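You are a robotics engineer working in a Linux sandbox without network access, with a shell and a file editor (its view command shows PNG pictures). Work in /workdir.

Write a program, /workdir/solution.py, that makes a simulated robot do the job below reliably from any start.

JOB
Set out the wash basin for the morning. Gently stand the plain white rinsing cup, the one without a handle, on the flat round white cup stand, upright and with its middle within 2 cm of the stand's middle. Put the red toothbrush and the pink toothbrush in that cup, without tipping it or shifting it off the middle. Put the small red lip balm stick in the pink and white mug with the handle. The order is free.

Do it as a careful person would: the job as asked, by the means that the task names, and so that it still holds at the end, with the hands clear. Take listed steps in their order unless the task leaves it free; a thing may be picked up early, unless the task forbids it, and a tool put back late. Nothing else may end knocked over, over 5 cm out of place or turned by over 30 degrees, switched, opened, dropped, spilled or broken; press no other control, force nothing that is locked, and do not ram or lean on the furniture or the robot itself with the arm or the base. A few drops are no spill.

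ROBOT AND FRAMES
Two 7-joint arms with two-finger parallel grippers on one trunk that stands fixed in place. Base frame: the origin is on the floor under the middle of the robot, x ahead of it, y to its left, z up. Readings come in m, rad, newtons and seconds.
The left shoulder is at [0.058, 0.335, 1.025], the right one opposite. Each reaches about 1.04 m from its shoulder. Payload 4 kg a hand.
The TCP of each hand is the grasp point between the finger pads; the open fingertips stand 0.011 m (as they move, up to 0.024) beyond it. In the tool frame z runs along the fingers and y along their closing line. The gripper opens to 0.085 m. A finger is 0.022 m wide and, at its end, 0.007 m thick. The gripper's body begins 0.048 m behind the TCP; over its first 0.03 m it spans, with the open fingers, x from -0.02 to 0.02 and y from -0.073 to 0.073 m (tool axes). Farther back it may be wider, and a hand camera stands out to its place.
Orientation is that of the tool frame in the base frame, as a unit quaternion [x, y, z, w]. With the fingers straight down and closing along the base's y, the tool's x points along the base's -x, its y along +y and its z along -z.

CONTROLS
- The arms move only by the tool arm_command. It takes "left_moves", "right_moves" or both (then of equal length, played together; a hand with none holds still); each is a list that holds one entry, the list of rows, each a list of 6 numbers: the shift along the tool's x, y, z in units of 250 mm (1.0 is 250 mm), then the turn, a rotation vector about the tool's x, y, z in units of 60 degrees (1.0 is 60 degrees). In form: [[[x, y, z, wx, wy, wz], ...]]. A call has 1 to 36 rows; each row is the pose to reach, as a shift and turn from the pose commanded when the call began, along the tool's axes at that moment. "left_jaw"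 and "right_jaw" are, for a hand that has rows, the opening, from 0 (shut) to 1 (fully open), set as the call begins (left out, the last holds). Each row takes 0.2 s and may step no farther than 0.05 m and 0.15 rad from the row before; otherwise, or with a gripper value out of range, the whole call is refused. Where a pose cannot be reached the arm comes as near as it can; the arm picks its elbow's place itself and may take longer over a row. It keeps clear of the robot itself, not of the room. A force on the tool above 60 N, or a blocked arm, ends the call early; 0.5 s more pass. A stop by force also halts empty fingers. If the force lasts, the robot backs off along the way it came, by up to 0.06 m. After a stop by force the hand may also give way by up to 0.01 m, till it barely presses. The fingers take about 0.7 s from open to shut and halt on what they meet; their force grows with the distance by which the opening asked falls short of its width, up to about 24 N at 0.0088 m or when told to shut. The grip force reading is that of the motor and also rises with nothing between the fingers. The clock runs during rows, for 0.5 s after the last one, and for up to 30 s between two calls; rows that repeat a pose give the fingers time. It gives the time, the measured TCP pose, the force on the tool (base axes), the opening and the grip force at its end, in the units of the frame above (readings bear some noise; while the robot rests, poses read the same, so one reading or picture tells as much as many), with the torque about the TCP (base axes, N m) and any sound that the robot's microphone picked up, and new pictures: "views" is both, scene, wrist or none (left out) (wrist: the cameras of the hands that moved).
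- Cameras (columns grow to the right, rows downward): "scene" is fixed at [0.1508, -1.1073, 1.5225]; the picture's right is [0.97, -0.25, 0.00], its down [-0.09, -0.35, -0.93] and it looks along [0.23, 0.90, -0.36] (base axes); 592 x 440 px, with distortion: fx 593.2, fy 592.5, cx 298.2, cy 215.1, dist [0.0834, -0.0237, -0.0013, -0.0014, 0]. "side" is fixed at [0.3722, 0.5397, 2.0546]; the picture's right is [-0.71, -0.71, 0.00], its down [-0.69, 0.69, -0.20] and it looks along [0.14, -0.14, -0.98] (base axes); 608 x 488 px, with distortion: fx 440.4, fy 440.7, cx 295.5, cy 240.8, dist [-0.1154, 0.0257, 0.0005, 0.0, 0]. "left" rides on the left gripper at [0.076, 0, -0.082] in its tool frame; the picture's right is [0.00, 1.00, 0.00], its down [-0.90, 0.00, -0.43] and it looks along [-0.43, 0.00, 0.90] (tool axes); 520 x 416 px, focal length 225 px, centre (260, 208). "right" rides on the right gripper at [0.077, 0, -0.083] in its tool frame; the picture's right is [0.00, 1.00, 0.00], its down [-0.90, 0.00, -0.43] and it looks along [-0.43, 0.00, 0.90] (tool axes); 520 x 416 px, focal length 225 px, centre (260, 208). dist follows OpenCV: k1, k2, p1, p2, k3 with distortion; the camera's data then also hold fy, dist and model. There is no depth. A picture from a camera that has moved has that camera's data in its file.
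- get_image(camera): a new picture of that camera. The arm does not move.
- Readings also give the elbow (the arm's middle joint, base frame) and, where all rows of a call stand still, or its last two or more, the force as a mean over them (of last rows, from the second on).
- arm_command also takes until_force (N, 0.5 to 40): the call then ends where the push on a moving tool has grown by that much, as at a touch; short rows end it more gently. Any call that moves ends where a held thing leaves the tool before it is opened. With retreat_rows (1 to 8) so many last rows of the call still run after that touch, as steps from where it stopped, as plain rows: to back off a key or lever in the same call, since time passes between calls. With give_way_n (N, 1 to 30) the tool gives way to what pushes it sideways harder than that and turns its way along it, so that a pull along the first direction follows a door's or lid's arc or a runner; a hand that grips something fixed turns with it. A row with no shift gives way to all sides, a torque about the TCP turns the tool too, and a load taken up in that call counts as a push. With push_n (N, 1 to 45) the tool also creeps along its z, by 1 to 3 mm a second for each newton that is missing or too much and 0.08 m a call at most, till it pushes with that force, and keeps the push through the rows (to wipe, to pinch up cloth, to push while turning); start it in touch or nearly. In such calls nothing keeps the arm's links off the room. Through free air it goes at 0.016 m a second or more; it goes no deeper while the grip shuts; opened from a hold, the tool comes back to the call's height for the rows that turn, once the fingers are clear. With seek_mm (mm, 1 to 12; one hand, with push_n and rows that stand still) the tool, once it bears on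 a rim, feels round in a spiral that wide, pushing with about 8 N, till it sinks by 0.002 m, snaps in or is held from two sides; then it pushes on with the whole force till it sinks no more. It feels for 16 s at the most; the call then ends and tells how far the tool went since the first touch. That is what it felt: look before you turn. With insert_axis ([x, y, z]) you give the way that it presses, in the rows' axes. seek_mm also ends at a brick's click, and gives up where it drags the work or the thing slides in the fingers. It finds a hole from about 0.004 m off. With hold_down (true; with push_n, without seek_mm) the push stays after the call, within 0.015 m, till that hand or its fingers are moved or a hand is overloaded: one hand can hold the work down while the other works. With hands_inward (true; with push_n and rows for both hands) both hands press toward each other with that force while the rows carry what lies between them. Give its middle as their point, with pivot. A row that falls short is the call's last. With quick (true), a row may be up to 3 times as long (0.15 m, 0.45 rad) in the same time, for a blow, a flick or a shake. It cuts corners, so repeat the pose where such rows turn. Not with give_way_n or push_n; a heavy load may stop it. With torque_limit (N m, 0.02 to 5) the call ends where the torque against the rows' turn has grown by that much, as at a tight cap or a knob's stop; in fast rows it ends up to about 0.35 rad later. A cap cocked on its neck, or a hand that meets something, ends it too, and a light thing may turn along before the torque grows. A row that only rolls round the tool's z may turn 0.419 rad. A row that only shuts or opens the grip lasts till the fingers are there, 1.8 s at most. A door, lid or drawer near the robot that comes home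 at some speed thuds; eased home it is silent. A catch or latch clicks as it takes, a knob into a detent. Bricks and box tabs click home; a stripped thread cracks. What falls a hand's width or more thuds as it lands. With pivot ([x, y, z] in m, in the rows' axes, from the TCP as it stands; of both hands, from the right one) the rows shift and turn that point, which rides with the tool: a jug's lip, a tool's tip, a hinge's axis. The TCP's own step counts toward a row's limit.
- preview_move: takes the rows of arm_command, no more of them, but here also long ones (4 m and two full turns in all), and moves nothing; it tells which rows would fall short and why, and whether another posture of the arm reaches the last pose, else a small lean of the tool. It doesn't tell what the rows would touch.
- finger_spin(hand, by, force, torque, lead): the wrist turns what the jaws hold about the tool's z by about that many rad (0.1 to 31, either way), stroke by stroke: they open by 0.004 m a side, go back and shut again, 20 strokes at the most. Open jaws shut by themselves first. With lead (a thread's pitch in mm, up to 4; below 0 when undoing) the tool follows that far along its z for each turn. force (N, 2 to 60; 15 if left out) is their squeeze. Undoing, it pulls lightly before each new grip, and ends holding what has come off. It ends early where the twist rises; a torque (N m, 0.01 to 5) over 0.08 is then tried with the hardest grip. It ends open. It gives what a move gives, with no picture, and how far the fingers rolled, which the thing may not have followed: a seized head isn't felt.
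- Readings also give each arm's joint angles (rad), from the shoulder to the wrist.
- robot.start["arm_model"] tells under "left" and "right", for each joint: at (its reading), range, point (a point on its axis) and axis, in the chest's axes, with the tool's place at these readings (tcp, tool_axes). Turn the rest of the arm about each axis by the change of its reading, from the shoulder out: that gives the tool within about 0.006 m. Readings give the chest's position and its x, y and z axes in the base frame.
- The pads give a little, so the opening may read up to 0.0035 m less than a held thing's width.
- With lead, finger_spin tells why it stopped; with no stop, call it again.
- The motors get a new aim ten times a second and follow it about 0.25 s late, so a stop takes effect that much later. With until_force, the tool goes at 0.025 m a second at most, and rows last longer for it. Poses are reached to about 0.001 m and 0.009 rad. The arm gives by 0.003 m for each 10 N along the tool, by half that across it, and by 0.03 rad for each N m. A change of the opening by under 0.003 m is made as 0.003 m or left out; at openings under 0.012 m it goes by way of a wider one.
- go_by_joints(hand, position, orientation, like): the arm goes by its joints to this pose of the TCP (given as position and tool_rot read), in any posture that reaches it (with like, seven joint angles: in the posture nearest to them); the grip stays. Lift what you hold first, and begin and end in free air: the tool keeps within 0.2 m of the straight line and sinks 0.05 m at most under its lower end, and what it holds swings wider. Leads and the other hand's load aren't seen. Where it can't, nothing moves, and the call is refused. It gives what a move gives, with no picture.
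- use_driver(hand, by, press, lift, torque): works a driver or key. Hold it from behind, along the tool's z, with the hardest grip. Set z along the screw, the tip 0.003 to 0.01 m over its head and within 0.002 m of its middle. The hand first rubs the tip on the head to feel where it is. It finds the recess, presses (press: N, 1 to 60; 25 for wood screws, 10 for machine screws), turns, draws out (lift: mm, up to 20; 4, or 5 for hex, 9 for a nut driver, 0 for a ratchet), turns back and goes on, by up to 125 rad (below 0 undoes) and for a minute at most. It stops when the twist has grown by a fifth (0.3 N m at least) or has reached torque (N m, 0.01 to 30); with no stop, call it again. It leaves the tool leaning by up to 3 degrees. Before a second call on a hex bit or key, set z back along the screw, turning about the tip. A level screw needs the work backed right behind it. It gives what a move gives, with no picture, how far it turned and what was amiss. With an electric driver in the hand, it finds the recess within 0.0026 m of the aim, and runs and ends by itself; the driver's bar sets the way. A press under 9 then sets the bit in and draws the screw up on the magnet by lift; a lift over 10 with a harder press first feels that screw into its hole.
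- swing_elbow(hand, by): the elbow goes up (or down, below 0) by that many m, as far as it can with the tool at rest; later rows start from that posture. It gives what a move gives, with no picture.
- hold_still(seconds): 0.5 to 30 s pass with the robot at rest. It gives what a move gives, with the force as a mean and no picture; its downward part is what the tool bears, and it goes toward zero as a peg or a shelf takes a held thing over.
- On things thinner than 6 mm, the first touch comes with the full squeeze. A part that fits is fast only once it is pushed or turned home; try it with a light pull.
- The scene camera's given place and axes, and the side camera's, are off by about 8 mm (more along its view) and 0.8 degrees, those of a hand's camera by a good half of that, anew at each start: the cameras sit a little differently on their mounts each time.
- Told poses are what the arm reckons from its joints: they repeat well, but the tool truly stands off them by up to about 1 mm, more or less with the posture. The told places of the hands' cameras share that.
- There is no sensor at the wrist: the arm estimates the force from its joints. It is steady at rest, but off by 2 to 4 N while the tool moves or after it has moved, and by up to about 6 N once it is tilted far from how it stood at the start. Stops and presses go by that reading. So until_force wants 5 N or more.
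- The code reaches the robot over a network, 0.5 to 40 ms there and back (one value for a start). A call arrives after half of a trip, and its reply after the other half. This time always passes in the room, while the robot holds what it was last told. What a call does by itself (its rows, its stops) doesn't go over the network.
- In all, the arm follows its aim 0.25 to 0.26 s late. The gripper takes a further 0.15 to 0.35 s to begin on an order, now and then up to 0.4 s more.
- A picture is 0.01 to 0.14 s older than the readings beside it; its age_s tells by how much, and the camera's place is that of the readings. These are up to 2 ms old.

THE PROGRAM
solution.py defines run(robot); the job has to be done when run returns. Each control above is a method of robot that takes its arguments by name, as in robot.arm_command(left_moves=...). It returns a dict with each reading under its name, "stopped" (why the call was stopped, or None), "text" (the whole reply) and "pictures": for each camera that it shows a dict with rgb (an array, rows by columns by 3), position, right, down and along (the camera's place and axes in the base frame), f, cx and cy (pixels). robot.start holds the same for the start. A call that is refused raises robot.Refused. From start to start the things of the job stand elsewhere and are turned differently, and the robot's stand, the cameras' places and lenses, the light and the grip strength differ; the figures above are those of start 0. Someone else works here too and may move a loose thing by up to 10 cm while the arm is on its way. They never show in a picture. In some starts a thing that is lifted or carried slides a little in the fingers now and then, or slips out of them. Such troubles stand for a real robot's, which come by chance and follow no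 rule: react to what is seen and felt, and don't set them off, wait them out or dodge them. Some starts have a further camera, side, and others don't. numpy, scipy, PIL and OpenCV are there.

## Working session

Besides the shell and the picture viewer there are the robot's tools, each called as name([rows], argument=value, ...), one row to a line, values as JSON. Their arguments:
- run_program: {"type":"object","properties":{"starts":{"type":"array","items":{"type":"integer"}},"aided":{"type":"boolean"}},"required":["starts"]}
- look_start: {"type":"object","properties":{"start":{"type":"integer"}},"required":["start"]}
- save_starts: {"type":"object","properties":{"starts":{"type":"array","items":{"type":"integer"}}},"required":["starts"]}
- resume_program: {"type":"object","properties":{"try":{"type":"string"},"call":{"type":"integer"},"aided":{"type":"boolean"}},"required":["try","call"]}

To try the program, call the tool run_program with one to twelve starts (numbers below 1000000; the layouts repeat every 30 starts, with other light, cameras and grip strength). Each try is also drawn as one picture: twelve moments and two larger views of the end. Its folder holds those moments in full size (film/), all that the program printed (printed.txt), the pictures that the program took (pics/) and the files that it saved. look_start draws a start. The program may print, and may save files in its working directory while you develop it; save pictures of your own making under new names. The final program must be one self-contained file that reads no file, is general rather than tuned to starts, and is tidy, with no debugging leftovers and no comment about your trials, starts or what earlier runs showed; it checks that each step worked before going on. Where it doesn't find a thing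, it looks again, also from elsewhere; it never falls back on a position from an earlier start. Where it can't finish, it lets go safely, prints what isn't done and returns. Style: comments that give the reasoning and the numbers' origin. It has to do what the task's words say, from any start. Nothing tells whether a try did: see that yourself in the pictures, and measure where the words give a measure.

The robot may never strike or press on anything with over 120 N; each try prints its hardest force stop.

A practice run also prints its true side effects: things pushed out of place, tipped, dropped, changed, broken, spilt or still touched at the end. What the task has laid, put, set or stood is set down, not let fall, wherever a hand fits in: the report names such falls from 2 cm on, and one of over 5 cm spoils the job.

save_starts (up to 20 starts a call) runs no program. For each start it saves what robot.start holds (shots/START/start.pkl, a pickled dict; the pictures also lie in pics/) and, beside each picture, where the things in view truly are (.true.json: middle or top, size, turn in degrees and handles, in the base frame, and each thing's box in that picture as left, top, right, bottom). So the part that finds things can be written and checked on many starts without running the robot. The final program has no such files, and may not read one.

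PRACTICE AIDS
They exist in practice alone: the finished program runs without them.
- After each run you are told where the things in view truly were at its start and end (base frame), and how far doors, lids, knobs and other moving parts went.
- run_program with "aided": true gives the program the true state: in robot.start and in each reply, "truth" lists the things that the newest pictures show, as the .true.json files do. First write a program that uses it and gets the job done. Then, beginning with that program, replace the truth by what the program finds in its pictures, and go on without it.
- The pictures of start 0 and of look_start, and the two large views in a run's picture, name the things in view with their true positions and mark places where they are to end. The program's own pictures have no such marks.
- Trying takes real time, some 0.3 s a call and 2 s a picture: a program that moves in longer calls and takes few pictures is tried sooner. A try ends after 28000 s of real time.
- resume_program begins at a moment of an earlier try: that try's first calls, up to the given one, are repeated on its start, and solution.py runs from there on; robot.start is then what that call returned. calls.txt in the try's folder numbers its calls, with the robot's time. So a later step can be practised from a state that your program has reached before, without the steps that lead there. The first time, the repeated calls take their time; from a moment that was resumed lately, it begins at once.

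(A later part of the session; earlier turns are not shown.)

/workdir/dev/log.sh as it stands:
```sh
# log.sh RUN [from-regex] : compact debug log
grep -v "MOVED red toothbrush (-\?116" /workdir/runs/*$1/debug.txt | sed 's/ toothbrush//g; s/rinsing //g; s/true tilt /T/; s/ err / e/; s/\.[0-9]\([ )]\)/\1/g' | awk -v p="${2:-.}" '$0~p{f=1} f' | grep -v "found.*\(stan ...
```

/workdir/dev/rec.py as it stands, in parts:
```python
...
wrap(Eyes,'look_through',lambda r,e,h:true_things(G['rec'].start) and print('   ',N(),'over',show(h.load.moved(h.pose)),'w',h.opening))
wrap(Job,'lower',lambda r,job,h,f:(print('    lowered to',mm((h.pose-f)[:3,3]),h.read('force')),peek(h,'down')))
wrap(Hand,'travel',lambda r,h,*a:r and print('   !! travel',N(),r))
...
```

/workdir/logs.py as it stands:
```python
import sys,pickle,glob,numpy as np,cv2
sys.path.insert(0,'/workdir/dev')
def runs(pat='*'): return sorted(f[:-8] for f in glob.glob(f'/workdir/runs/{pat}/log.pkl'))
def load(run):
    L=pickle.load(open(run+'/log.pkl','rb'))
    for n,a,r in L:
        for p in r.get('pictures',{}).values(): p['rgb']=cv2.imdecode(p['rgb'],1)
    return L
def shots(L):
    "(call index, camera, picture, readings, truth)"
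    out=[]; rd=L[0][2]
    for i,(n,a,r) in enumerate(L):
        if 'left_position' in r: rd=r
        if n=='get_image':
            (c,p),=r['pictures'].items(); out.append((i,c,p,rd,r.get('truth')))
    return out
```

run_program(starts=[150,151,152,153,154,155,156,157,158,159])

```text
start 150: the program ran to its end; ended at 207 s after 108 calls; force stops 0; side effects: none; picture: runs/013_start150/film.png
truly, at the start (base frame, m): rinsing cup middle [0.837, 0.186, 0.833], turned 52.0 degrees; cup stand middle [0.779, 0.102, 0.796], turned -45.0 degrees; toothbrush middle [0.902, 0.23, 0.885], turned 55.0 degrees; toothbrush middle [0.896, 0.323, 0.875], turned -45.0 degrees; lip balm stick middle [0.393, 0.86, 0.824], turned -59.0 degrees; gargling mug middle [0.366, 0.699, 0.82], turned 92.0 degrees; mirror heater switch middle [0.583, 0.764, 1.179], turned to -10.0 degrees (shut -10.0, open 10.0); rolled hand towel middle [0.616, -0.728, 0.875], turned -41.0 degrees; mirror light switch middle [0.583, 0.764, 1.214], turned to -10.0 degrees (shut -10.0, open 10.0); hot towel cabinet door middle [0.801, -0.687, 0.993], turned to 0.0 degrees (shut 0.0, open 100.0); rolled hand towel middle [0.661, -0.767, 0.875], turned -41.0 degrees; bamboo tray middle [0.661, -0.767, 0.859], turned -41.0 degrees; hot towel cabinet middle [0.877, -0.608, 0.965], turned -45.0 degrees; rolled hand towel middle [0.706, -0.807, 0.875], turned -41.0 degrees; soap bar middle [0.543, 0.755, 0.802], turned -25.0 degrees
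truly, at the end (base frame, m): rinsing cup middle [0.785, 0.095, 0.845], turned 48.0 degrees; cup stand middle [0.779, 0.102, 0.796], turned -45.0 degrees; toothbrush middle [0.813, 0.097, 0.883], turned 79.0 degrees; toothbrush middle [0.787, 0.118, 0.884], turned -3.0 degrees; lip balm stick middle [0.367, 0.687, 0.828], turned -64.0 degrees; gargling mug middle [0.366, 0.699, 0.82], turned 92.0 degrees; hand towel middle [0.809, 0.002, 1.028], its own corners [[0.826, 0.061, 0.791], [0.757, -0.043, 0.771], [0.763, -0.05, 0.836], [0.862, 0.037, 0.842]], 5% lying open; toothbrush middle [0.918, 0.303, 0.875], turned 15.0 degrees; white toothbrush stand middle [0.899, 0.232, 0.812], turned -35.0 degrees; toothpaste tube middle [0.95, 0.217, 0.867], turned -55.0 degrees; clear toothbrush stand middle [0.907, 0.316, 0.82], turned -45.0 degrees; rolled hand towel middle [0.616, -0.728, 0.875], turned -41.0 degrees; toothbrush middle [1.018, 0.244, 0.885], turned -5.0 degrees; basin tap middle [0.959, 0.429, 0.917], turned to -0.0 degrees (shut 0.0, open 28.0); hot towel cabinet door middle [0.801, -0.687, 0.993], turned to 0.0 degrees (shut 0.0, open 100.0); tall toothbrush stand middle [1.018, 0.247, 0.825], turned -45.0 degrees
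truly, parts that move: mirror heater switch turns from -10 (shut) to 10 (open) degrees: -10 at the start, -10 to -10 on the way, -10 at the end; mirror light switch turns from -10 (shut) to 10 (open) degrees: -10 at the start, -10 to -10 on the way, -10 at the end; hot towel cabinet door turns from 0 (shut) to 100 (open) degrees: 0 at the start, 0 to 0 on the way, 0 at the end; drain knob slides from 0 (shut) to 24 (open) mm: -0 at the start, -0 to -0 on the way, -0 at the end; pop-up plug slides from 0 (shut) to 12 (open) mm: 12 at the start, 12 to 12 on the way, 12 at the end; basin tap turns from 0 (shut) to 28 (open) degrees: -0 at the start, -0 to -0 on the way, -0 at the end
real s 622 cpu s 34

start 151: the program ran to its end; ended at 230 s after 116 calls; force stops 0; side effects: none; picture: runs/013_start151/film.png
truly, at the start (base frame, m): rinsing cup middle [0.919, 0.134, 0.833], turned -45.0 degrees; cup stand middle [0.779, 0.102, 0.796], turned -45.0 degrees; toothbrush middle [0.902, 0.23, 0.885], turned 55.0 degrees; toothbrush middle [0.896, 0.323, 0.875], turned -45.0 degrees; lip balm stick middle [0.516, 0.846, 0.824], turned -46.0 degrees; gargling mug middle [0.385, 0.824, 0.82], turned 159.0 degrees; mirror heater switch middle [0.583, 0.764, 1.179], turned to -10.0 degrees (shut -10.0, open 10.0); mirror light switch middle [0.583, 0.764, 1.214], turned to -10.0 degrees (shut -10.0, open 10.0); rolled hand towel middle [0.616, -0.728, 0.875], turned -41.0 degrees; soap bar middle [0.543, 0.755, 0.802], turned -25.0 degrees; hot towel cabinet door middle [0.801, -0.687, 0.993], turned to 0.0 degrees (shut 0.0, open 100.0); rolled hand towel middle [0.661, -0.767, 0.875], turned -41.0 degrees; bamboo tray middle [0.661,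 -0.767, 0.859], turned -41.0 degrees; drain knob middle [0.769, 0.627, 0.878], slid to -0.0 (shut 0.0, open 0.024); hot towel cabinet middle [0.877, -0.608, 0.965], turned -45.0 degrees; rolled hand towel middle [0.706, -0.807, 0.875], turned -41.0 degrees
truly, at the end (base frame, m): rinsing cup middle [0.784, 0.096, 0.845], turned -47.0 degrees; cup stand middle [0.779, 0.102, 0.796], turned -45.0 degrees; toothbrush middle [0.81, 0.09, 0.884], turned 59.0 degrees; toothbrush middle [0.795, 0.117, 0.884], turned -34.0 degrees; lip balm stick middle [0.395, 0.823, 0.828], turned -6.0 degrees; gargling mug middle [0.385, 0.824, 0.82], turned 159.0 degrees; hand towel middle [0.809, 0.002, 1.028], its own corners [[0.826, 0.061, 0.791], [0.757, -0.043, 0.771], [0.763, -0.05, 0.836], [0.862, 0.037, 0.842]], 5% lying open; toothbrush middle [0.918, 0.303, 0.875], turned 15.0 degrees; white toothbrush stand middle [0.899, 0.232, 0.812], turned -35.0 degrees; toothpaste tube middle [0.95, 0.217, 0.867], turned -55.0 degrees; clear toothbrush stand middle [0.907, 0.316, 0.82], turned -45.0 degrees; rolled hand towel middle [0.616, -0.728, 0.875], turned -41.0 degrees; toothbrush middle [1.018, 0.244, 0.885], turned -5.0 degrees; basin tap middle [0.959, 0.429, 0.917], turned to -0.0 degrees (shut 0.0, open 28.0); hot towel cabinet door middle [0.801, -0.687, 0.993], turned to 0.0 degrees (shut 0.0, open 100.0); rolled hand towel middle [0.661, -0.767, 0.875], turned -41.0 degrees
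truly, parts that move: mirror heater switch turns from -10 (shut) to 10 (open) degrees: -10 at the start, -10 to -10 on the way, -10 at the end; mirror light switch turns from -10 (shut) to 10 (open) degrees: -10 at the start, -10 to -10 on the way, -10 at the end; hot towel cabinet door turns from 0 (shut) to 100 (open) degrees: 0 at the start, 0 to 0 on the way, 0 at the end; drain knob slides from 0 (shut) to 24 (open) mm: -0 at the start, -0 to -0 on the way, -0 at the end; pop-up plug slides from 0 (shut) to 12 (open) mm: 12 at the start, 12 to 12 on the way, 12 at the end; basin tap turns from 0 (shut) to 28 (open) degrees: -0 at the start, -0 to -0 on the way, -0 at the end; washer power button slides from 0 (shut) to 3 (open) mm: -0 at the start, -0 to -0 on the way, -0 at the end
real s 656 cpu s 36

start 152: the program ran to its end; ended at 212 s after 109 calls; force stops 0; side effects: none; picture: runs/013_start152/film.png
truly, at the start (base frame, m): rinsing cup middle [0.99, 0.135, 0.833], turned -45.0 degrees; cup stand middle [0.838, 0.138, 0.796], turned 35.0 degrees; toothbrush middle [0.973, 0.23, 0.885], turned 55.0 degrees; toothbrush middle [0.966, 0.323, 0.875], turned -45.0 degrees; lip balm stick middle [0.456, 0.795, 0.824], turned 79.0 degrees; gargling mug middle [0.359, 0.599, 0.82], turned -143.0 degrees; mirror heater switch middle [0.654, 0.765, 1.179], turned to -10.0 degrees (shut -10.0, open 10.0); mirror light switch middle [0.654, 0.765, 1.214], turned to -10.0 degrees (shut -10.0, open 10.0)
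truly, at the end (base frame, m): rinsing cup middle [0.844, 0.146, 0.845], turned -46.0 degrees; cup stand middle [0.838, 0.138, 0.796], turned 35.0 degrees; toothbrush middle [0.872, 0.144, 0.882], turned 91.0 degrees; toothbrush middle [0.824, 0.124, 0.883], turned -45.0 degrees; lip balm stick middle [0.368, 0.606, 0.828], turned 114.0 degrees; gargling mug middle [0.359, 0.599, 0.82], turned -143.0 degrees; hand towel middle [0.879, 0.002, 1.028], its own corners [[0.896, 0.062, 0.791], [0.828, -0.043, 0.771], [0.834, -0.049, 0.836], [0.933, 0.038, 0.842]], 5% lying open; toothbrush middle [0.989, 0.303, 0.875], turned 15.0 degrees; white toothbrush stand middle [0.97, 0.232, 0.812], turned -35.0 degrees; toothpaste tube middle [1.02, 0.217, 0.867], turned -55.0 degrees; clear toothbrush stand middle [0.978, 0.316, 0.82], turned -45.0 degrees; toothbrush middle [1.089, 0.244, 0.885], turned -5.0 degrees; basin tap middle [1.03, 0.429, 0.917], turned to -0.0 degrees (shut 0.0, open 28.0); tall toothbrush stand middle [1.089, 0.248, 0.825], turned -45.0 degrees; scalp brush middle [1.142, 0.344, 0.968], turned -45.0 degrees; drain knob middle [0.839, 0.628, 0.878], slid to -0.0 (shut 0.0, open 0.024)
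truly, parts that move: mirror heater switch turns from -10 (shut) to 10 (open) degrees: -10 at the start, -10 to -10 on the way, -10 at the end; mirror light switch turns from -10 (shut) to 10 (open) degrees: -10 at the start, -10 to -10 on the way, -10 at the end; drain knob slides from 0 (shut) to 24 (open) mm: -0 at the start, -0 to -0 on the way, -0 at the end; pop-up plug slides from 0 (shut) to 12 (open) mm: 12 at the start, 12 to 12 on the way, 12 at the end; basin tap turns from 0 (shut) to 28 (open) degrees: -0 at the start, -0 to -0 on the way, -0 at the end; washer power button slides from 0 (shut) to 3 (open) mm: -0 at the start, -0 to -0 on the way, -0 at the end; washer start button slides from 0 (shut) to 3 (open) mm: -0 at the start, -0 to -0 on the way, -0 at the end
real s 519 cpu s 33

start 153: the program ran to its end; ended at 198 s after 105 calls; force stops 0; side effects: none; picture: runs/013_start153/film.png
truly, at the start (base frame, m): rinsing cup middle [0.908, 0.124, 0.833], turned -132.0 degrees; cup stand middle [0.765, 0.137, 0.796], turned 53.0 degrees; toothbrush middle [0.902, 0.23, 0.885], turned 55.0 degrees; toothbrush middle [0.896, 0.323, 0.875], turned -45.0 degrees; lip balm stick middle [0.452, 0.779, 0.824], turned -105.0 degrees; gargling mug middle [0.324, 0.632, 0.82], turned -33.0 degrees; rolled hand towel middle [0.616, -0.728, 0.875], turned -41.0 degrees; mirror heater switch middle [0.583, 0.764, 1.179], turned to -10.0 degrees (shut -10.0, open 10.0); mirror light switch middle [0.583, 0.764, 1.214], turned to -10.0 degrees (shut -10.0, open 10.0); hot towel cabinet door middle [0.801, -0.687, 0.993], turned to 0.0 degrees (shut 0.0, open 100.0); rolled hand towel middle [0.661, -0.767, 0.875], turned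 -41.0 degrees; bamboo tray middle [0.661, -0.767, 0.859], turned -41.0 degrees; hot towel cabinet middle [0.877, -0.608, 0.965], turned -45.0 degrees; rolled hand towel middle [0.706, -0.807, 0.875], turned -41.0 degrees
truly, at the end (base frame, m): rinsing cup middle [0.772, 0.146, 0.845], turned -131.0 degrees; cup stand middle [0.765, 0.137, 0.796], turned 53.0 degrees; toothbrush middle [0.799, 0.146, 0.882], turned 83.0 degrees; toothbrush middle [0.786, 0.165, 0.884], turned -39.0 degrees; lip balm stick middle [0.315, 0.638, 0.828], turned -65.0 degrees; gargling mug middle [0.324, 0.632, 0.82], turned -33.0 degrees; hand towel middle [0.809, 0.002, 1.028], its own corners [[0.826, 0.061, 0.791], [0.757, -0.043, 0.771], [0.763, -0.05, 0.836], [0.862, 0.037, 0.842]], 5% lying open; toothbrush middle [0.918, 0.303, 0.875], turned 15.0 degrees; white toothbrush stand middle [0.899, 0.232, 0.812], turned -35.0 degrees; toothpaste tube middle [0.95, 0.217, 0.867], turned -55.0 degrees; clear toothbrush stand middle [0.907, 0.316, 0.82], turned -45.0 degrees; rolled hand towel middle [0.616, -0.728, 0.875], turned -41.0 degrees; toothbrush middle [1.018, 0.244, 0.885], turned -5.0 degrees; hot towel cabinet door middle [0.801, -0.687, 0.993], turned to 0.0 degrees (shut 0.0, open 100.0); basin tap middle [0.959, 0.429, 0.917], turned to -0.0 degrees (shut 0.0, open 28.0); rolled hand towel middle [0.661, -0.767, 0.875], turned -41.0 degrees
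truly, parts that move: mirror heater switch turns from -10 (shut) to 10 (open) degrees: -10 at the start, -10 to -10 on the way, -10 at the end; mirror light switch turns from -10 (shut) to 10 (open) degrees: -10 at the start, -10 to -10 on the way, -10 at the end; hot towel cabinet door turns from 0 (shut) to 100 (open) degrees: 0 at the start, 0 to 0 on the way, 0 at the end; drain knob slides from 0 (shut) to 24 (open) mm: -0 at the start, -0 to -0 on the way, -0 at the end; pop-up plug slides from 0 (shut) to 12 (open) mm: 12 at the start, 12 to 12 on the way, 12 at the end; basin tap turns from 0 (shut) to 28 (open) degrees: -0 at the start, -0 to -0 on the way, -0 at the end; washer power button slides from 0 (shut) to 3 (open) mm: -0 at the start, -0 to -0 on the way, -0 at the end
real s 603 cpu s 28

start 154: the program ran to its end; ended at 253 s after 129 calls; force stops 0; side effects: none; picture: runs/013_start154/film.png
truly, at the start (base frame, m): rinsing cup middle [0.918, 0.126, 0.833], turned 71.0 degrees; cup stand middle [0.779, 0.102, 0.796], turned -45.0 degrees; toothbrush middle [0.902, 0.23, 0.885], turned 55.0 degrees; toothbrush middle [0.895, 0.323, 0.875], turned -45.0 degrees; lip balm stick middle [0.508, 0.828, 0.824], turned -157.0 degrees; gargling mug middle [0.345, 0.819, 0.82], turned -137.0 degrees; mirror heater switch middle [0.583, 0.765, 1.179], turned to -10.0 degrees (shut -10.0, open 10.0); mirror light switch middle [0.583, 0.765, 1.214], turned to -10.0 degrees (shut -10.0, open 10.0); hand towel middle [0.809, 0.002, 1.028], its own corners [[0.826, 0.062, 0.791], [0.757, -0.043, 0.771], [0.763, -0.049, 0.836], [0.862, 0.037, 0.842]], 5% lying open
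truly, at the end (base frame, m): rinsing cup middle [0.786, 0.096, 0.845], turned 72.0 degrees; cup stand middle [0.779, 0.102, 0.796], turned -45.0 degrees; toothbrush middle [0.813, 0.092, 0.883], turned 63.0 degrees; toothbrush middle [0.796, 0.07, 0.883], turned -54.0 degrees; lip balm stick middle [0.353, 0.828, 0.828], turned -121.0 degrees; gargling mug middle [0.345, 0.819, 0.82], turned -137.0 degrees; hand towel middle [0.809, 0.002, 1.028], its own corners [[0.826, 0.062, 0.791], [0.757, -0.043, 0.771], [0.763, -0.049, 0.836], [0.862, 0.037, 0.842]], 5% lying open; toothbrush middle [0.918, 0.303, 0.875], turned 15.0 degrees; white toothbrush stand middle [0.899, 0.232, 0.812], turned -35.0 degrees; toothpaste tube middle [0.95, 0.217, 0.867], turned -55.0 degrees; clear toothbrush stand middle [0.907, 0.316, 0.82], turned -45.0 degrees; toothbrush middle [1.018, 0.244, 0.885], turned -5.0 degrees; basin tap middle [0.959, 0.429, 0.917], turned to -0.0 degrees (shut 0.0, open 28.0); tall toothbrush stand middle [1.018, 0.248, 0.825], turned -45.0 degrees; scalp brush middle [1.071, 0.344, 0.968], turned -45.0 degrees; drain knob middle [0.768, 0.628, 0.878], slid to -0.0 (shut 0.0, open 0.024)
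truly, parts that move: mirror heater switch turns from -10 (shut) to 10 (open) degrees: -10 at the start, -10 to -10 on the way, -10 at the end; mirror light switch turns from -10 (shut) to 10 (open) degrees: -10 at the start, -10 to -10 on the way, -10 at the end; drain knob slides from 0 (shut) to 24 (open) mm: -0 at the start, -0 to -0 on the way, -0 at the end; pop-up plug slides from 0 (shut) to 12 (open) mm: 12 at the start, 12 to 12 on the way, 12 at the end; basin tap turns from 0 (shut) to 28 (open) degrees: -0 at the start, -0 to -0 on the way, -0 at the end; right vanity door turns from 0 (shut) to 86 (open) degrees: 0 at the start, 0 to 0 on the way, 0 at the end; washer power button slides from 0 (shut) to 3 (open) mm: -0 at the start, -0 to -0 on the way, -0 at the end
Setback with the rinsing cup: the rinsing cup is no longer where it was
real s 647 cpu s 39

start 155: the program ran to its end; ended at 212 s after 114 calls; force stops 0; side effects: none; picture: runs/013_start155/film.png
truly, at the start (base frame, m): rinsing cup middle [0.919, 0.134, 0.833], turned -45.0 degrees; cup stand middle [0.748, 0.108, 0.796], turned 48.0 degrees; toothbrush middle [0.902, 0.23, 0.885], turned 55.0 degrees; toothbrush middle [0.896, 0.323, 0.875], turned -45.0 degrees; lip balm stick middle [0.427, 0.716, 0.824], turned 173.0 degrees; gargling mug middle [0.292, 0.591, 0.82], turned -110.0 degrees; rolled hand towel middle [0.616, -0.728, 0.875], turned -41.0 degrees; hot towel cabinet door middle [0.801, -0.687, 0.993], turned to 0.0 degrees (shut 0.0, open 100.0); rolled hand towel middle [0.661, -0.767, 0.875], turned -41.0 degrees; bamboo tray middle [0.661, -0.767, 0.859], turned -41.0 degrees; hot towel cabinet middle [0.877, -0.608, 0.965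], turned -45.0 degrees; rolled hand towel middle [0.706, -0.807, 0.875], turned -41.0 degrees; mirror heater switch middle [0.583, 0.764, 1.179], turned to -10.0 degrees (shut -10.0, open 10.0); mirror light switch middle [0.583, 0.764, 1.214], turned to -10.0 degrees (shut -10.0, open 10.0)
truly, at the end (base frame, m): rinsing cup middle [0.754, 0.115, 0.845], turned -33.0 degrees; cup stand middle [0.748, 0.108, 0.796], turned 48.0 degrees; toothbrush middle [0.779, 0.105, 0.882], turned 74.0 degrees; toothbrush middle [0.76, 0.125, 0.883], turned -42.0 degrees; lip balm stick middle [0.298, 0.6, 0.828], turned -157.0 degrees; gargling mug middle [0.292, 0.591, 0.82], turned -110.0 degrees; hand towel middle [0.809, 0.002, 1.028], its own corners [[0.826, 0.061, 0.791], [0.757, -0.043, 0.771], [0.763, -0.05, 0.836], [0.862, 0.037, 0.842]], 5% lying open; toothbrush middle [0.918, 0.303, 0.875], turned 15.0 degrees; white toothbrush stand middle [0.899, 0.232, 0.812], turned -35.0 degrees; toothpaste tube middle [0.95, 0.217, 0.867], turned -55.0 degrees; clear toothbrush stand middle [0.907, 0.316, 0.82], turned -45.0 degrees; rolled hand towel middle [0.616, -0.728, 0.875], turned -41.0 degrees; toothbrush middle [1.018, 0.244, 0.885], turned -5.0 degrees; hot towel cabinet door middle [0.801, -0.687, 0.993], turned to 0.0 degrees (shut 0.0, open 100.0); basin tap middle [0.959, 0.429, 0.917], turned to -0.0 degrees (shut 0.0, open 28.0); rolled hand towel middle [0.661, -0.767, 0.875], turned -41.0 degrees
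truly, parts that move: hot towel cabinet door turns from 0 (shut) to 100 (open) degrees: 0 at the start, 0 to 0 on the way, 0 at the end; mirror heater switch turns from -10 (shut) to 10 (open) degrees: -10 at the start, -10 to -10 on the way, -10 at the end; mirror light switch turns from -10 (shut) to 10 (open) degrees: -10 at the start, -10 to -10 on the way, -10 at the end; drain knob slides from 0 (shut) to 24 (open) mm: -0 at the start, -0 to -0 on the way, -0 at the end; basin tap turns from 0 (shut) to 28 (open) degrees: -0 at the start, -0 to -0 on the way, -0 at the end; pop-up plug slides from 0 (shut) to 12 (open) mm: 12 at the start, 12 to 12 on the way, 12 at the end; washer power button slides from 0 (shut) to 3 (open) mm: -0 at the start, -0 to -0 on the way, -0 at the end
Setback with the rinsing cup: the rinsing cup is no longer where it was
real s 541 cpu s 37

start 156: the program ran to its end; ended at 221 s after 109 calls; force stops 0; side effects: none; picture: runs/013_start156/film.png
truly, at the start (base frame, m): rinsing cup middle [0.874, 0.218, 0.833], turned -39.0 degrees; cup stand middle [0.779, 0.173, 0.796], turned -45.0 degrees; toothbrush middle [0.902, 0.301, 0.885], turned 55.0 degrees; toothbrush middle [0.896, 0.393, 0.875], turned -45.0 degrees; lip balm stick middle [0.324, 0.788, 0.824], turned 7.0 degrees; gargling mug middle [0.379, 0.857, 0.82], turned -63.0 degrees; mirror heater switch middle [0.583, 0.835, 1.179], turned to -10.0 degrees (shut -10.0, open 10.0); mirror light switch middle [0.583, 0.835, 1.214], turned to -10.0 degrees (shut -10.0, open 10.0); soap bar middle [0.543, 0.826, 0.802], turned -25.0 degrees; drain knob middle [0.769, 0.698, 0.878], slid to -0.0 (shut 0.0, open 0.024); hand towel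 middle [0.809, 0.073, 1.028], its own corners [[0.826, 0.132, 0.791], [0.757, 0.028, 0.771], [0.763, 0.021, 0.836], [0.862, 0.108, 0.842]], 5% lying open
truly, at the end (base frame, m): rinsing cup middle [0.785, 0.168, 0.845], turned -40.0 degrees; cup stand middle [0.779, 0.173, 0.796], turned -45.0 degrees; toothbrush middle [0.81, 0.172, 0.885], turned 52.0 degrees; toothbrush middle [0.793, 0.142, 0.883], turned -63.0 degrees; lip balm stick middle [0.373, 0.869, 0.828], turned 2.0 degrees; gargling mug middle [0.379, 0.857, 0.82], turned -63.0 degrees; hand towel middle [0.808, 0.072, 1.028], its own corners [[0.826, 0.132, 0.791], [0.757, 0.028, 0.771], [0.762, 0.021, 0.837], [0.86, 0.108, 0.841]], 5% lying open; toothbrush middle [0.918, 0.372, 0.875], turned 17.0 degrees; white toothbrush stand middle [0.899, 0.303, 0.812], turned -35.0 degrees; clear toothbrush stand middle [0.906, 0.385, 0.82], turned -43.0 degrees; toothpaste tube middle [0.95, 0.288, 0.867], turned -55.0 degrees; toothbrush middle [1.018, 0.315, 0.885], turned -5.0 degrees; basin tap middle [0.959, 0.499, 0.917], turned to -0.0 degrees (shut 0.0, open 28.0); tall toothbrush stand middle [1.018, 0.318, 0.825], turned -45.0 degrees; scalp brush middle [1.072, 0.415, 0.968], turned -45.0 degrees; drain knob middle [0.769, 0.698, 0.878], slid to -0.0 (shut 0.0, open 0.024)
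truly, parts that move: mirror heater switch turns from -10 (shut) to 10 (open) degrees: -10 at the start, -10 to -10 on the way, -10 at the end; mirror light switch turns from -10 (shut) to 10 (open) degrees: -10 at the start, -10 to -10 on the way, -10 at the end; drain knob slides from 0 (shut) to 24 (open) mm: -0 at the start, -0 to -0 on the way, -0 at the end; pop-up plug slides from 0 (shut) to 12 (open) mm: 12 at the start, 12 to 12 on the way, 12 at the end; basin tap turns from 0 (shut) to 28 (open) degrees: -0 at the start, -0 to -0 on the way, -0 at the end; right vanity door turns from 0 (shut) to 86 (open) degrees: 0 at the start, 0 to 0 on the way, 0 at the end; washer power button slides from 0 (shut) to 3 (open) mm: -0 at the start, -0 to -0 on the way, -0 at the end; washer start button slides from 0 (shut) to 3 (open) mm: -0 at the start, -0 to -0 on the way, -0 at the end
real s 572 cpu s 34

start 157: the program ran to its end; ended at 217 s after 107 calls; force stops 0; side effects: none; picture: runs/013_start157/film.png
truly, at the start (base frame, m): rinsing cup middle [0.932, 0.116, 0.833], turned -137.0 degrees; cup stand middle [0.779, 0.102, 0.796], turned -45.0 degrees; toothbrush middle [0.902, 0.23, 0.885], turned 55.0 degrees; toothbrush middle [0.896, 0.323, 0.875], turned -45.0 degrees; lip balm stick middle [0.384, 0.697, 0.824], turned -125.0 degrees; gargling mug middle [0.302, 0.732, 0.82], turned -69.0 degrees; rolled hand towel middle [0.616, -0.728, 0.875], turned -41.0 degrees; hot towel cabinet door middle [0.801, -0.687, 0.993], turned to 0.0 degrees (shut 0.0, open 100.0); rolled hand towel middle [0.661, -0.767, 0.875], turned -41.0 degrees; bamboo tray middle [0.661, -0.767, 0.859], turned -41.0 degrees; hot towel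 cabinet middle [0.877, -0.608, 0.965], turned -45.0 degrees; rolled hand towel middle [0.706, -0.807, 0.875], turned -41.0 degrees; mirror heater switch middle [0.583, 0.764, 1.179], turned to -10.0 degrees (shut -10.0, open 10.0); mirror light switch middle [0.583, 0.764, 1.214], turned to -10.0 degrees (shut -10.0, open 10.0)
truly, at the end (base frame, m): rinsing cup middle [0.786, 0.097, 0.845], turned -136.0 degrees; cup stand middle [0.779, 0.102, 0.796], turned -45.0 degrees; toothbrush middle [0.813, 0.095, 0.882], turned 84.0 degrees; toothbrush middle [0.796, 0.071, 0.883], turned -55.0 degrees; lip balm stick middle [0.295, 0.744, 0.828], turned -115.0 degrees; gargling mug middle [0.302, 0.732, 0.82], turned -69.0 degrees; hand towel middle [0.808, 0.002, 1.028], its own corners [[0.826, 0.061, 0.791], [0.757, -0.043, 0.771], [0.762, -0.05, 0.837], [0.859, 0.037, 0.841]], 5% lying open; toothbrush middle [0.918, 0.303, 0.875], turned 15.0 degrees; white toothbrush stand middle [0.899, 0.232, 0.812], turned -35.0 degrees; toothpaste tube middle [0.95, 0.217, 0.867], turned -55.0 degrees; clear toothbrush stand middle [0.907, 0.316, 0.82], turned -45.0 degrees; rolled hand towel middle [0.616, -0.728, 0.875], turned -41.0 degrees; toothbrush middle [1.018, 0.244, 0.885], turned -5.0 degrees; hot towel cabinet door middle [0.801, -0.687, 0.993], turned to 0.0 degrees (shut 0.0, open 100.0); basin tap middle [0.959, 0.429, 0.917], turned to -0.0 degrees (shut 0.0, open 28.0); rolled hand towel middle [0.661, -0.767, 0.875], turned -41.0 degrees
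truly, parts that move: hot towel cabinet door turns from 0 (shut) to 100 (open) degrees: 0 at the start, 0 to 0 on the way, 0 at the end; mirror heater switch turns from -10 (shut) to 10 (open) degrees: -10 at the start, -10 to -10 on the way, -10 at the end; mirror light switch turns from -10 (shut) to 10 (open) degrees: -10 at the start, -10 to -10 on the way, -10 at the end; basin tap turns from 0 (shut) to 28 (open) degrees: -0 at the start, -0 to -0 on the way, -0 at the end; drain knob slides from 0 (shut) to 24 (open) mm: -0 at the start, -0 to -0 on the way, -0 at the end; pop-up plug slides from 0 (shut) to 12 (open) mm: 12 at the start, 12 to 12 on the way, 12 at the end; washer power button slides from 0 (shut) to 3 (open) mm: -0 at the start, -0 to -0 on the way, -0 at the end
real s 640 cpu s 34

start 158: the program ran to its end; ended at 218 s after 109 calls; force stops 0; side effects: none; picture: runs/013_start158/film.png
truly, at the start (base frame, m): rinsing cup middle [0.919, 0.134, 0.833], turned -45.0 degrees; cup stand middle [0.779, 0.102, 0.796], turned -45.0 degrees; toothbrush middle [0.902, 0.23, 0.885], turned 55.0 degrees; toothbrush middle [0.896, 0.323, 0.875], turned -45.0 degrees; lip balm stick middle [0.47, 0.855, 0.824], turned -63.0 degrees; gargling mug middle [0.37, 0.73, 0.82], turned 111.0 degrees; mirror heater switch middle [0.583, 0.764, 1.179], turned to -10.0 degrees (shut -10.0, open 10.0); mirror light switch middle [0.583, 0.764, 1.214], turned to -10.0 degrees (shut -10.0, open 10.0); hand towel middle [0.809, 0.002, 1.028], its own corners [[0.826, 0.061, 0.791], [0.757, -0.043, 0.771], [0.763, -0.05, 0.836], [0.862, 0.037, 0.842]], 5% lying open; drain knob middle [0.769, 0.627, 0.878], slid to -0.0 (shut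 0.0, open 0.024)
truly, at the end (base frame, m): rinsing cup middle [0.784, 0.096, 0.845], turned -47.0 degrees; cup stand middle [0.779, 0.102, 0.796], turned -45.0 degrees; toothbrush middle [0.812, 0.093, 0.882], turned 90.0 degrees; toothbrush middle [0.789, 0.118, 0.884], turned -14.0 degrees; lip balm stick middle [0.373, 0.72, 0.828], turned -48.0 degrees; gargling mug middle [0.37, 0.73, 0.82], turned 111.0 degrees; hand towel middle [0.809, 0.002, 1.028], its own corners [[0.826, 0.061, 0.791], [0.757, -0.043, 0.771], [0.763, -0.05, 0.836], [0.862, 0.037, 0.842]], 5% lying open; toothbrush middle [0.918, 0.303, 0.875], turned 15.0 degrees; white toothbrush stand middle [0.899, 0.232, 0.812], turned -35.0 degrees; toothpaste tube middle [0.95, 0.217, 0.867], turned -55.0 degrees; clear toothbrush stand middle [0.907, 0.316, 0.82], turned -45.0 degrees; toothbrush middle [1.018, 0.244, 0.885], turned -5.0 degrees; basin tap middle [0.959, 0.429, 0.917], turned to -0.0 degrees (shut 0.0, open 28.0); tall toothbrush stand middle [1.018, 0.247, 0.825], turned -45.0 degrees; scalp brush middle [1.072, 0.344, 0.968], turned -45.0 degrees; drain knob middle [0.769, 0.627, 0.878], slid to -0.0 (shut 0.0, open 0.024)
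truly, parts that move: mirror heater switch turns from -10 (shut) to 10 (open) degrees: -10 at the start, -10 to -10 on the way, -10 at the end; mirror light switch turns from -10 (shut) to 10 (open) degrees: -10 at the start, -10 to -10 on the way, -10 at the end; drain knob slides from 0 (shut) to 24 (open) mm: -0 at the start, -0 to -0 on the way, -0 at the end; pop-up plug slides from 0 (shut) to 12 (open) mm: 12 at the start, 12 to 12 on the way, 12 at the end; basin tap turns from 0 (shut) to 28 (open) degrees: -0 at the start, -0 to -0 on the way, -0 at the end; right vanity door turns from 0 (shut) to 86 (open) degrees: 0 at the start, 0 to 0 on the way, 0 at the end; baby oil flip cap turns from 0 (shut) to 150 (open) degrees: -0 at the start, -0 to -0 on the way, -0 at the end; skin milk flip cap turns from 0 (shut) to 150 (open) degrees: -0 at the start, -0 to -0 on the way, -0 at the end
real s 565 cpu s 36

start 159: the program ran to its end; ended at 216 s after 114 calls; force stops 0; side effects: none; picture: runs/013_start159/film.png
truly, at the start (base frame, m): rinsing cup middle [0.926, 0.12, 0.833], turned -166.0 degrees; cup stand middle [0.779, 0.102, 0.796], turned -45.0 degrees; toothbrush middle [0.902, 0.23, 0.885], turned 55.0 degrees; toothbrush middle [0.896, 0.323, 0.875], turned -45.0 degrees; lip balm stick middle [0.358, 0.638, 0.824], turned -101.0 degrees; gargling mug middle [0.245, 0.688, 0.82], turned -80.0 degrees; mirror heater switch middle [0.583, 0.764, 1.179], turned to -10.0 degrees (shut -10.0, open 10.0); mirror light switch middle [0.583, 0.764, 1.214], turned to -10.0 degrees (shut -10.0, open 10.0); rolled hand towel middle [0.616, -0.728, 0.875], turned -41.0 degrees; soap bar middle [0.543, 0.755, 0.802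], turned -25.0 degrees
truly, at the end (base frame, m): rinsing cup middle [0.783, 0.095, 0.845], turned -167.0 degrees; cup stand middle [0.779, 0.102, 0.796], turned -45.0 degrees; toothbrush middle [0.81, 0.099, 0.883], turned 64.0 degrees; toothbrush middle [0.793, 0.071, 0.882], turned -59.0 degrees; lip balm stick middle [0.243, 0.7, 0.828], turned -78.0 degrees; gargling mug middle [0.245, 0.688, 0.82], turned -80.0 degrees; hand towel middle [0.809, 0.002, 1.028], its own corners [[0.826, 0.061, 0.791], [0.757, -0.043, 0.771], [0.763, -0.05, 0.836], [0.862, 0.037, 0.842]], 5% lying open; toothbrush middle [0.918, 0.303, 0.875], turned 15.0 degrees; white toothbrush stand middle [0.899, 0.232, 0.812], turned -35.0 degrees; toothpaste tube middle [0.95, 0.217, 0.867], turned -55.0 degrees; clear toothbrush stand middle [0.907, 0.316, 0.82], turned -45.0 degrees; toothbrush middle [1.018, 0.244, 0.885], turned -5.0 degrees; basin tap middle [0.959, 0.429, 0.917], turned to -0.0 degrees (shut 0.0, open 28.0); tall toothbrush stand middle [1.018, 0.247, 0.825], turned -45.0 degrees; scalp brush middle [1.072, 0.344, 0.968], turned -45.0 degrees; rolled hand towel middle [0.616, -0.728, 0.875], turned -41.0 degrees
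truly, parts that move: mirror heater switch turns from -10 (shut) to 10 (open) degrees: -10 at the start, -10 to -10 on the way, -10 at the end; mirror light switch turns from -10 (shut) to 10 (open) degrees: -10 at the start, -10 to -10 on the way, -10 at the end; drain knob slides from 0 (shut) to 24 (open) mm: -0 at the start, -0 to -0 on the way, -0 at the end; pop-up plug slides from 0 (shut) to 12 (open) mm: 12 at the start, 12 to 12 on the way, 12 at the end; basin tap turns from 0 (shut) to 28 (open) degrees: -0 at the start, -0 to -0 on the way, -0 at the end; washer power button slides from 0 (shut) to 3 (open) mm: -0 at the start, -0 to -0 on the way, -0 at the end; washer start button slides from 0 (shut) to 3 (open) mm: -0 at the start, -0 to -0 on the way, -0 at the end; washer course button slides from 0 (shut) to 3 (open) mm: -0 at the start, -0 to -0 on the way, -0 at the end
Setback with the rinsing cup: the rinsing cup is no longer where it was
real s 598 cpu s 38
```

```bash
cd /workdir; ls runs/013_start154; for s in 154 155 159; do bash dev/log.sh 013_start$s | grep "found.* cup (\|again.* cup\|grasp cup" | head -6; echo; done; grep -h "rim #\|hangs" runs/013*/debug.txt | sed 's/#[0-9]* //; s/rinsing //' | tr -s ' \n' ' ' | fold -w 200; echo; grep -h "lowered" runs/013*/debug.txt | sed 's/lowered to//' | tr -s ' \n' ' ' | fold -w 200
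```

```text
calls.txt
debug.txt
film
film.png
log.pkl
pics
printed.txt
solution.py
  found #14 cup (17 -441 832) t0 
  grasp cup left heading -65 pitch 45 opening 0.085 gap 0.0082
  again #16 s-0.11 shift (14 1 -0) cup (32 -440 832) t0 
  found #23 cup (18 -353 832) t0 
  grasp cup left heading -55 pitch 45 opening 0.085 gap 0.0155
  again #25 s0.47 shift (-0 0 0) cup (18 -353 832) t0 

  found #9 cup (22 -435 832) t0 
  grasp cup left heading -60 pitch 45 opening 0.085 gap 0.0091
  again #11 s-0.16 shift (10 0 0) cup (32 -434 832) t0 
  found #18 cup (-12 -395 832) t0 
  grasp cup left heading -65 pitch 45 opening 0.085 gap 0.0178
  again #20 s0.68 shift (-0 1 0) cup (-13 -394 832) t0 

  found #9 cup (19 -451 832) t0 
  grasp cup left heading -65 pitch 45 opening 0.085 gap 0.0050
  again #11 s-0.18 shift (15 2 -0) cup (34 -449 832) t0 
  found #18 cup (2 -426 832) t0 
  grasp cup left heading -80 pitch 45 opening 0.085 gap 0.0081
  again #20 s0.47 shift (0 1 0) cup (2 -425 832) t0 

 hangs (-2.1 1.3 0.5) rim cup 0.80 hangs (-2.8 0.6 0.1) rim cup 0.53 rim mug 0.86 hangs (-1.3 1.1 0.3) rim cup 0.82 hangs (-1.0 0.2 0.0) rim cup 0.58 rim mug 0.88 hangs (-1.0 3.0 0.5) rim cup 0.73 han
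gs (-0.7 2.0 0.1) rim cup 0.56 rim mug 0.64 hangs (-0.6 1.7 0.3) rim cup 0.81 hangs (-0.8 0.7 0.0) rim cup 0.65 rim mug 0.75 hangs (-2.1 2.3 0.6) rim cup 1.00 hangs (-0.4 0.9 0.0) rim cup 1.00 rim mug
 0.88 hangs (-2.2 0.8 0.3) rim cup 0.85 hangs (-1.7 0.7 0.1) rim cup 0.62 rim mug 0.78 hangs (-2.0 2.2 0.5) rim cup 0.85 hangs (-1.0 2.2 0.1) rim cup 1.00 rim mug 0.83 hangs (-1.0 1.1 0.3) rim cup 0.7
9 hangs (-1.3 1.3 0.0) rim cup 1.00 rim mug 0.80 hangs (-2.2 2.5 0.6) rim cup 0.82 hangs (-2.0 -0.2 0.1) rim cup 1.00 rim mug 0.85 hangs (-2.2 2.1 0.6) rim cup 0.50 hangs (-3.3 4.2 0.2) rim cup 1.00 r
im mug 0.80 
 (-0.3 0.3 -0.2) [-1.2 -0.2 3.5] (-0.4 -0.2 -1.6) [-2.5 0.2 1.8] (0.2 -0.2 -1.7) [-1. 0.2 3.1] (-0.2 -0.2 -1.5) [-1.1 -0.1 1.8] (0.1 -0.5 -0.3) [-0.7 -1.9 0.9] (0.5 -0.2 -0.6) [-1. -1. 0.8] (-0.1 -0.3
 -1.2) [ 1.5 -3.1 -2.3] (-0.8 0.3 -1.9) [ 2.6 -0.3 -0.9] (0.5 0.3 -0.1) [-1.6 0.5 1. ] (0.0 0.3 -1.3) [-1.6 2.5 -0.1] (0.3 0.3 -1.9) [-3.3 1.2 -1.2] (0.1 -0.1 -1.8) [-0.2 0. 0.6] (0.3 -0.4 -1.9) [-0.2
 -0.2 -1.4] (-0.6 0.3 -0.0) [-0.5 0.7 2.1] (0.3 -0.3 0.6) [0. 0.7 2.6] (-0.3 -0.5 -2.3) [-0.1 0.8 0.7] (-0.0 -0.3 -0.1) [-0.3 0.1 1.1] (-0.3 -0.0 -1.8) [ 0.4 -0.3 0.8] (0.4 -0.3 -1.0) [-1. 0.3 2.7] (-
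0.0 -0.4 -1.5) [-2.5 -0.8 -0.7] (0.7 -0.1 -0.1) [0.6 2.3 3.1] (-0.2 0.3 -2.0) [-0.2 2.9 -0.3] (-0.7 -0.2 -1.7) [-1.4 1.3 -0.2] (0.0 -0.3 -2.2) [-2. -1.1 -3.8] (0.6 0.2 -0.4) [2.1 0.1 2.8] (-0.1 0.3 -2
.4) [ 1.6 -1.2 0.8] (0.0 -0.2 8.3) [ 1.1 -1.7 1.1] (-0.2 0.1 -1.7) [ 2. 1.7 -1.3] (-0.4 -0.3 0.0) [-2.6 1.9 1.9] (0.2 0.0 1.1) [-2. 0.3 2.3] (-0.6 -0.2 -0.5) [-1.4 0.4 1.7] (-0.3 0.2 -2.0) [-1.4 -2.2 
0.3] (0.0 0.3 -0.2) [-1. 0. 3.4] (-0.3 0.5 -1.7) [-1.1 0.3 0.8] (-0.2 -0.2 -1.6) [-1.6 -1.5 2.3] (-0.2 -0.1 -1.4) [-2.4 2.8 3.3] (-0.4 -0.6 0.1) [0.4 0.4 4.5] (-0.0 -0.3 -1.9) [-1. 0.7 3.9] (0.1 0.2 7
.4) [-1.1 -0.5 3.8] (0.1 -0.2 -1.7) [-0.2 1.4 -0.8] 
```

View /workdir/runs/013_start155/film.png

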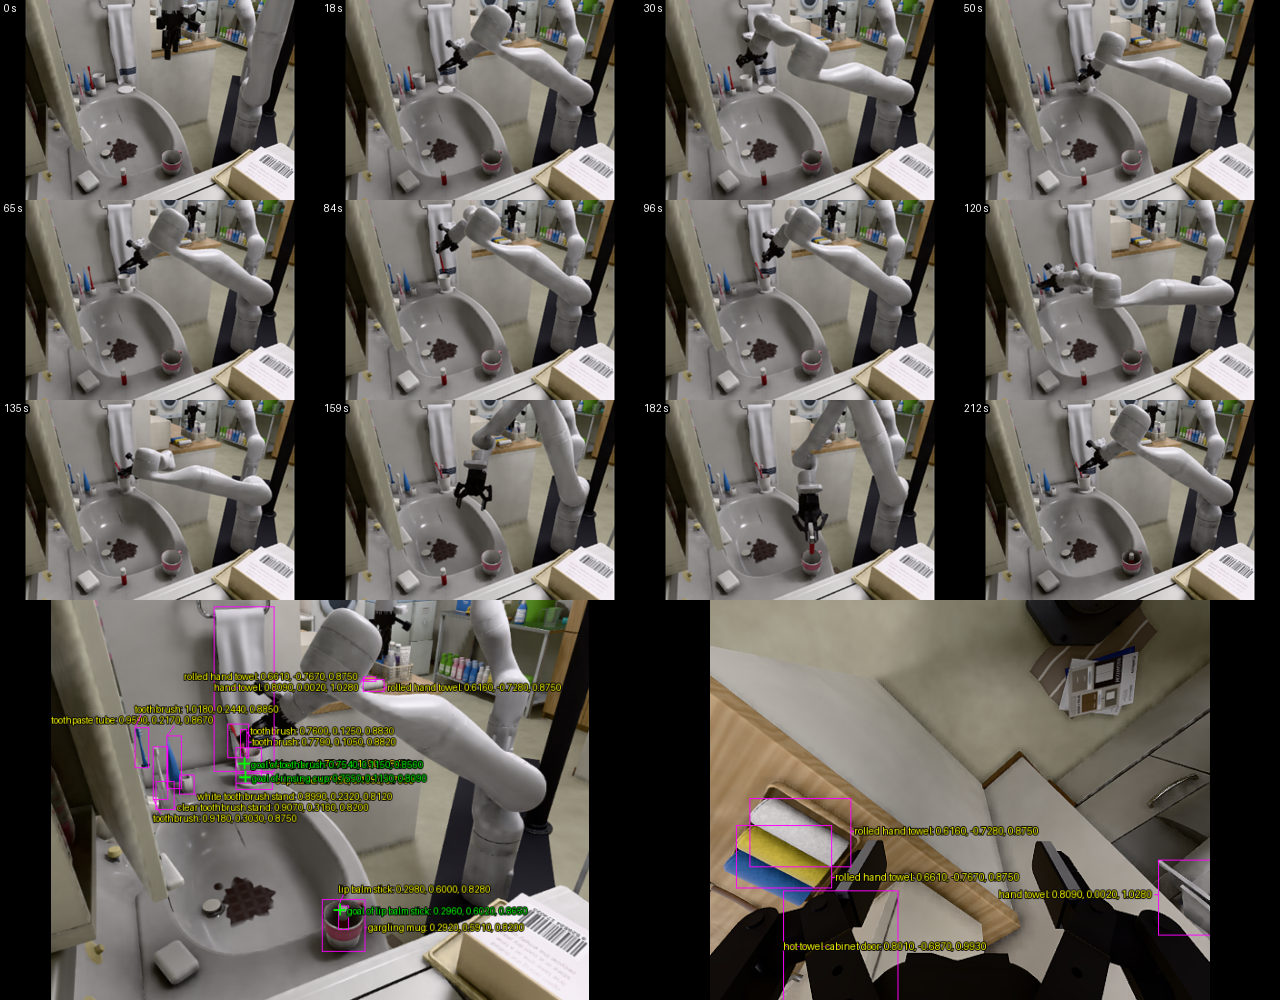

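```bash
cd /workdir && cat > dev/t_stop.py <<'E'
"force stops of logged runs: readings before and after"
import sys,glob; sys.path.insert(0,'/workdir/dev'); sys.path.insert(0,'/workdir')
import logs,numpy as np
for path in sorted(p for g in sys.argv[1:] for p in glob.glob('/workdir/runs/'+g)):
    L=logs.load(path); prev=L[0][2]
    for i,(n,a,r) in enumerate(L):
        if n=='arm_command' and r.get('stopped'):
            h='left' if 'left_moves' in a else 'right'; rows=np.array(a[h+'_moves'][0])
            d=np.subtract(r[h+'_position'],prev[h+'_position'])*1000
            print(path[-3:],i,'uf',a.get('until_force'),'asked %.0f went %.1f'%(np.linalg.norm(rows[-1,:3])*250,np.linalg.norm(d)),'w',r[h+'_grip_width'],'F',prev[h+'_force'],'->',r[h+'_force'],r['stopped'][:18])
        if 'left_position' in r: prev=r
E
python3 dev/t_stop.py '009*' '010*' '013*'; python3 - <<'E'
import sys; sys.path.insert(0,'/workdir')
import logs
L=logs.load('/workdir/runs/013_start156')
print([r['text'] for n,a,r in L if r.get('stopped')][0][-900:])
E
```

```text
t60 77 uf 6 asked 93 went 26.4 w 0.0161 F [-1.5, -0.3, -2.3] -> [-2.7, -0.2, -0.6] stopped in row 5 (
t60 103 uf 6 asked 93 went 25.4 w 0.0161 F [-1.8, -0.1, -2.7] -> [-0.8, -0.6, 0.2] stopped in row 5 (
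t61 66 uf 6 asked 92 went 25.6 w 0.016 F [3.6, -0.4, -0.2] -> [1.1, -2.5, 1.6] stopped in row 5 (
t73 20 uf 5 asked 12 went 10.4 w 0.0703 F [0.4, -0.4, 1.1] -> [-0.4, 0.9, 1.5] stopped in row 11 
t83 72 uf 6 asked 92 went 24.6 w 0.0161 F [0.8, 1.7, 0.7] -> [0.3, 1.2, 2.6] stopped in row 5 (
t83 155 uf 5 asked 13 went 11.0 w 0.0168 F [0.6, 0.1, 1.3] -> [-0.3, 1.2, 3.9] stopped in row 10 
t85 80 uf 6 asked 93 went 28.5 w 0.0159 F [-2.3, -1.5, -1.6] -> [-1.5, -1.0, -0.5] stopped in row 6 (
100 19 uf 5 asked 12 went 10.4 w 0.0705 F [0.6, 0.7, 0.5] -> [1.9, 3.0, 2.5] stopped in row 10 
102 78 uf 5 asked 13 went 0.4 w 0.0136 F [0.9, -0.1, -1.0] -> [0.5, -2.5, -0.5] stopped in row 5 (
104 73 uf 5 asked 14 went 0.5 w 0.0099 F [1.2, -0.3, 2.0] -> [0.7, 0.2, 0.2] stopped in row 5 (
106 81 uf 5 asked 12 went 8.8 w 0.0099 F [-1.5, -0.1, 0.9] -> [-0.1, -1.6, 1.9] stopped in row 10 
107 74 uf 5 asked 14 went 0.2 w 0.0137 F [-0.2, 0.4, 1.1] -> [0.2, 1.0, 1.5] stopped in row 4 (
110 34 uf 5 asked 13 went 11.0 w 0.0701 F [-0.7, 2.2, 1.5] -> [-1.6, 0.9, 3.4] stopped in row 11 
t97 44 uf 5 asked 12 went 7.4 w 0.0137 F [2.3, -0.6, 0.2] -> [0.8, 0.9, 1.7] stopped in row 8 (
t97 67 uf 5 asked 12 went 8.0 w 0.01 F [1.1, 0.5, 1.6] -> [1.0, 0.6, 2.7] stopped in row 10 
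156 65 uf 5 asked 13 went 2.3 w 0.014 F [0.6, -2.1, 1.2] -> [1.1, -1.7, 1.1] stopped in row 7 (
159 68 uf 5 asked 12 went 2.4 w 0.0137 F [-0.8, -0.2, 2.8] -> [-1.1, -0.5, 3.8] stopped in row 6 (
6]
left_tool_rot: [0.82, -0.128, 0.557, 0.042]
left_force: [1.1, -1.7, 1.1]
left_moment: [-0.14, -0.77, 0.02]
left_grip_width: 0.014
left_gripper_force: 41.4
left_joint angles: [-0.429, 1.34, -1.335, 1.817, 2.676, 1.042, -1.599]
left_elbow: [0.4271, 0.5089, 1.1271]
right_position: [0.4444, -0.3338, 1.1347]
right_tool_rot: [1.0, 0.001, -0.001, -0.001]
right_force: [1.7, 0.2, -1.5]
right_moment: [0.08, 0.13, -0.11]
right_grip_width: 0.0851
right_gripper_force: 0.0
right_joint angles: [-0.005, 0.169, 0.012, 1.388, -0.003, 1.588, 0.017]
right_elbow: [0.131, -0.336, 1.4401]
left joints allow a turn about the tool's z of: [5.934, -2.793]
chest position: [-0.0, 0.0, 1.0247]
chest axes: [[1.0, 0.0, 0.0], [0.0, 1.0, 0.0], [0.0, 0.0, 1.0]]
stopped in row 7 (left hand): the force on the tool changed by as much as was asked; the commanded pose now lies on the row's line, as far along as the tool got
```

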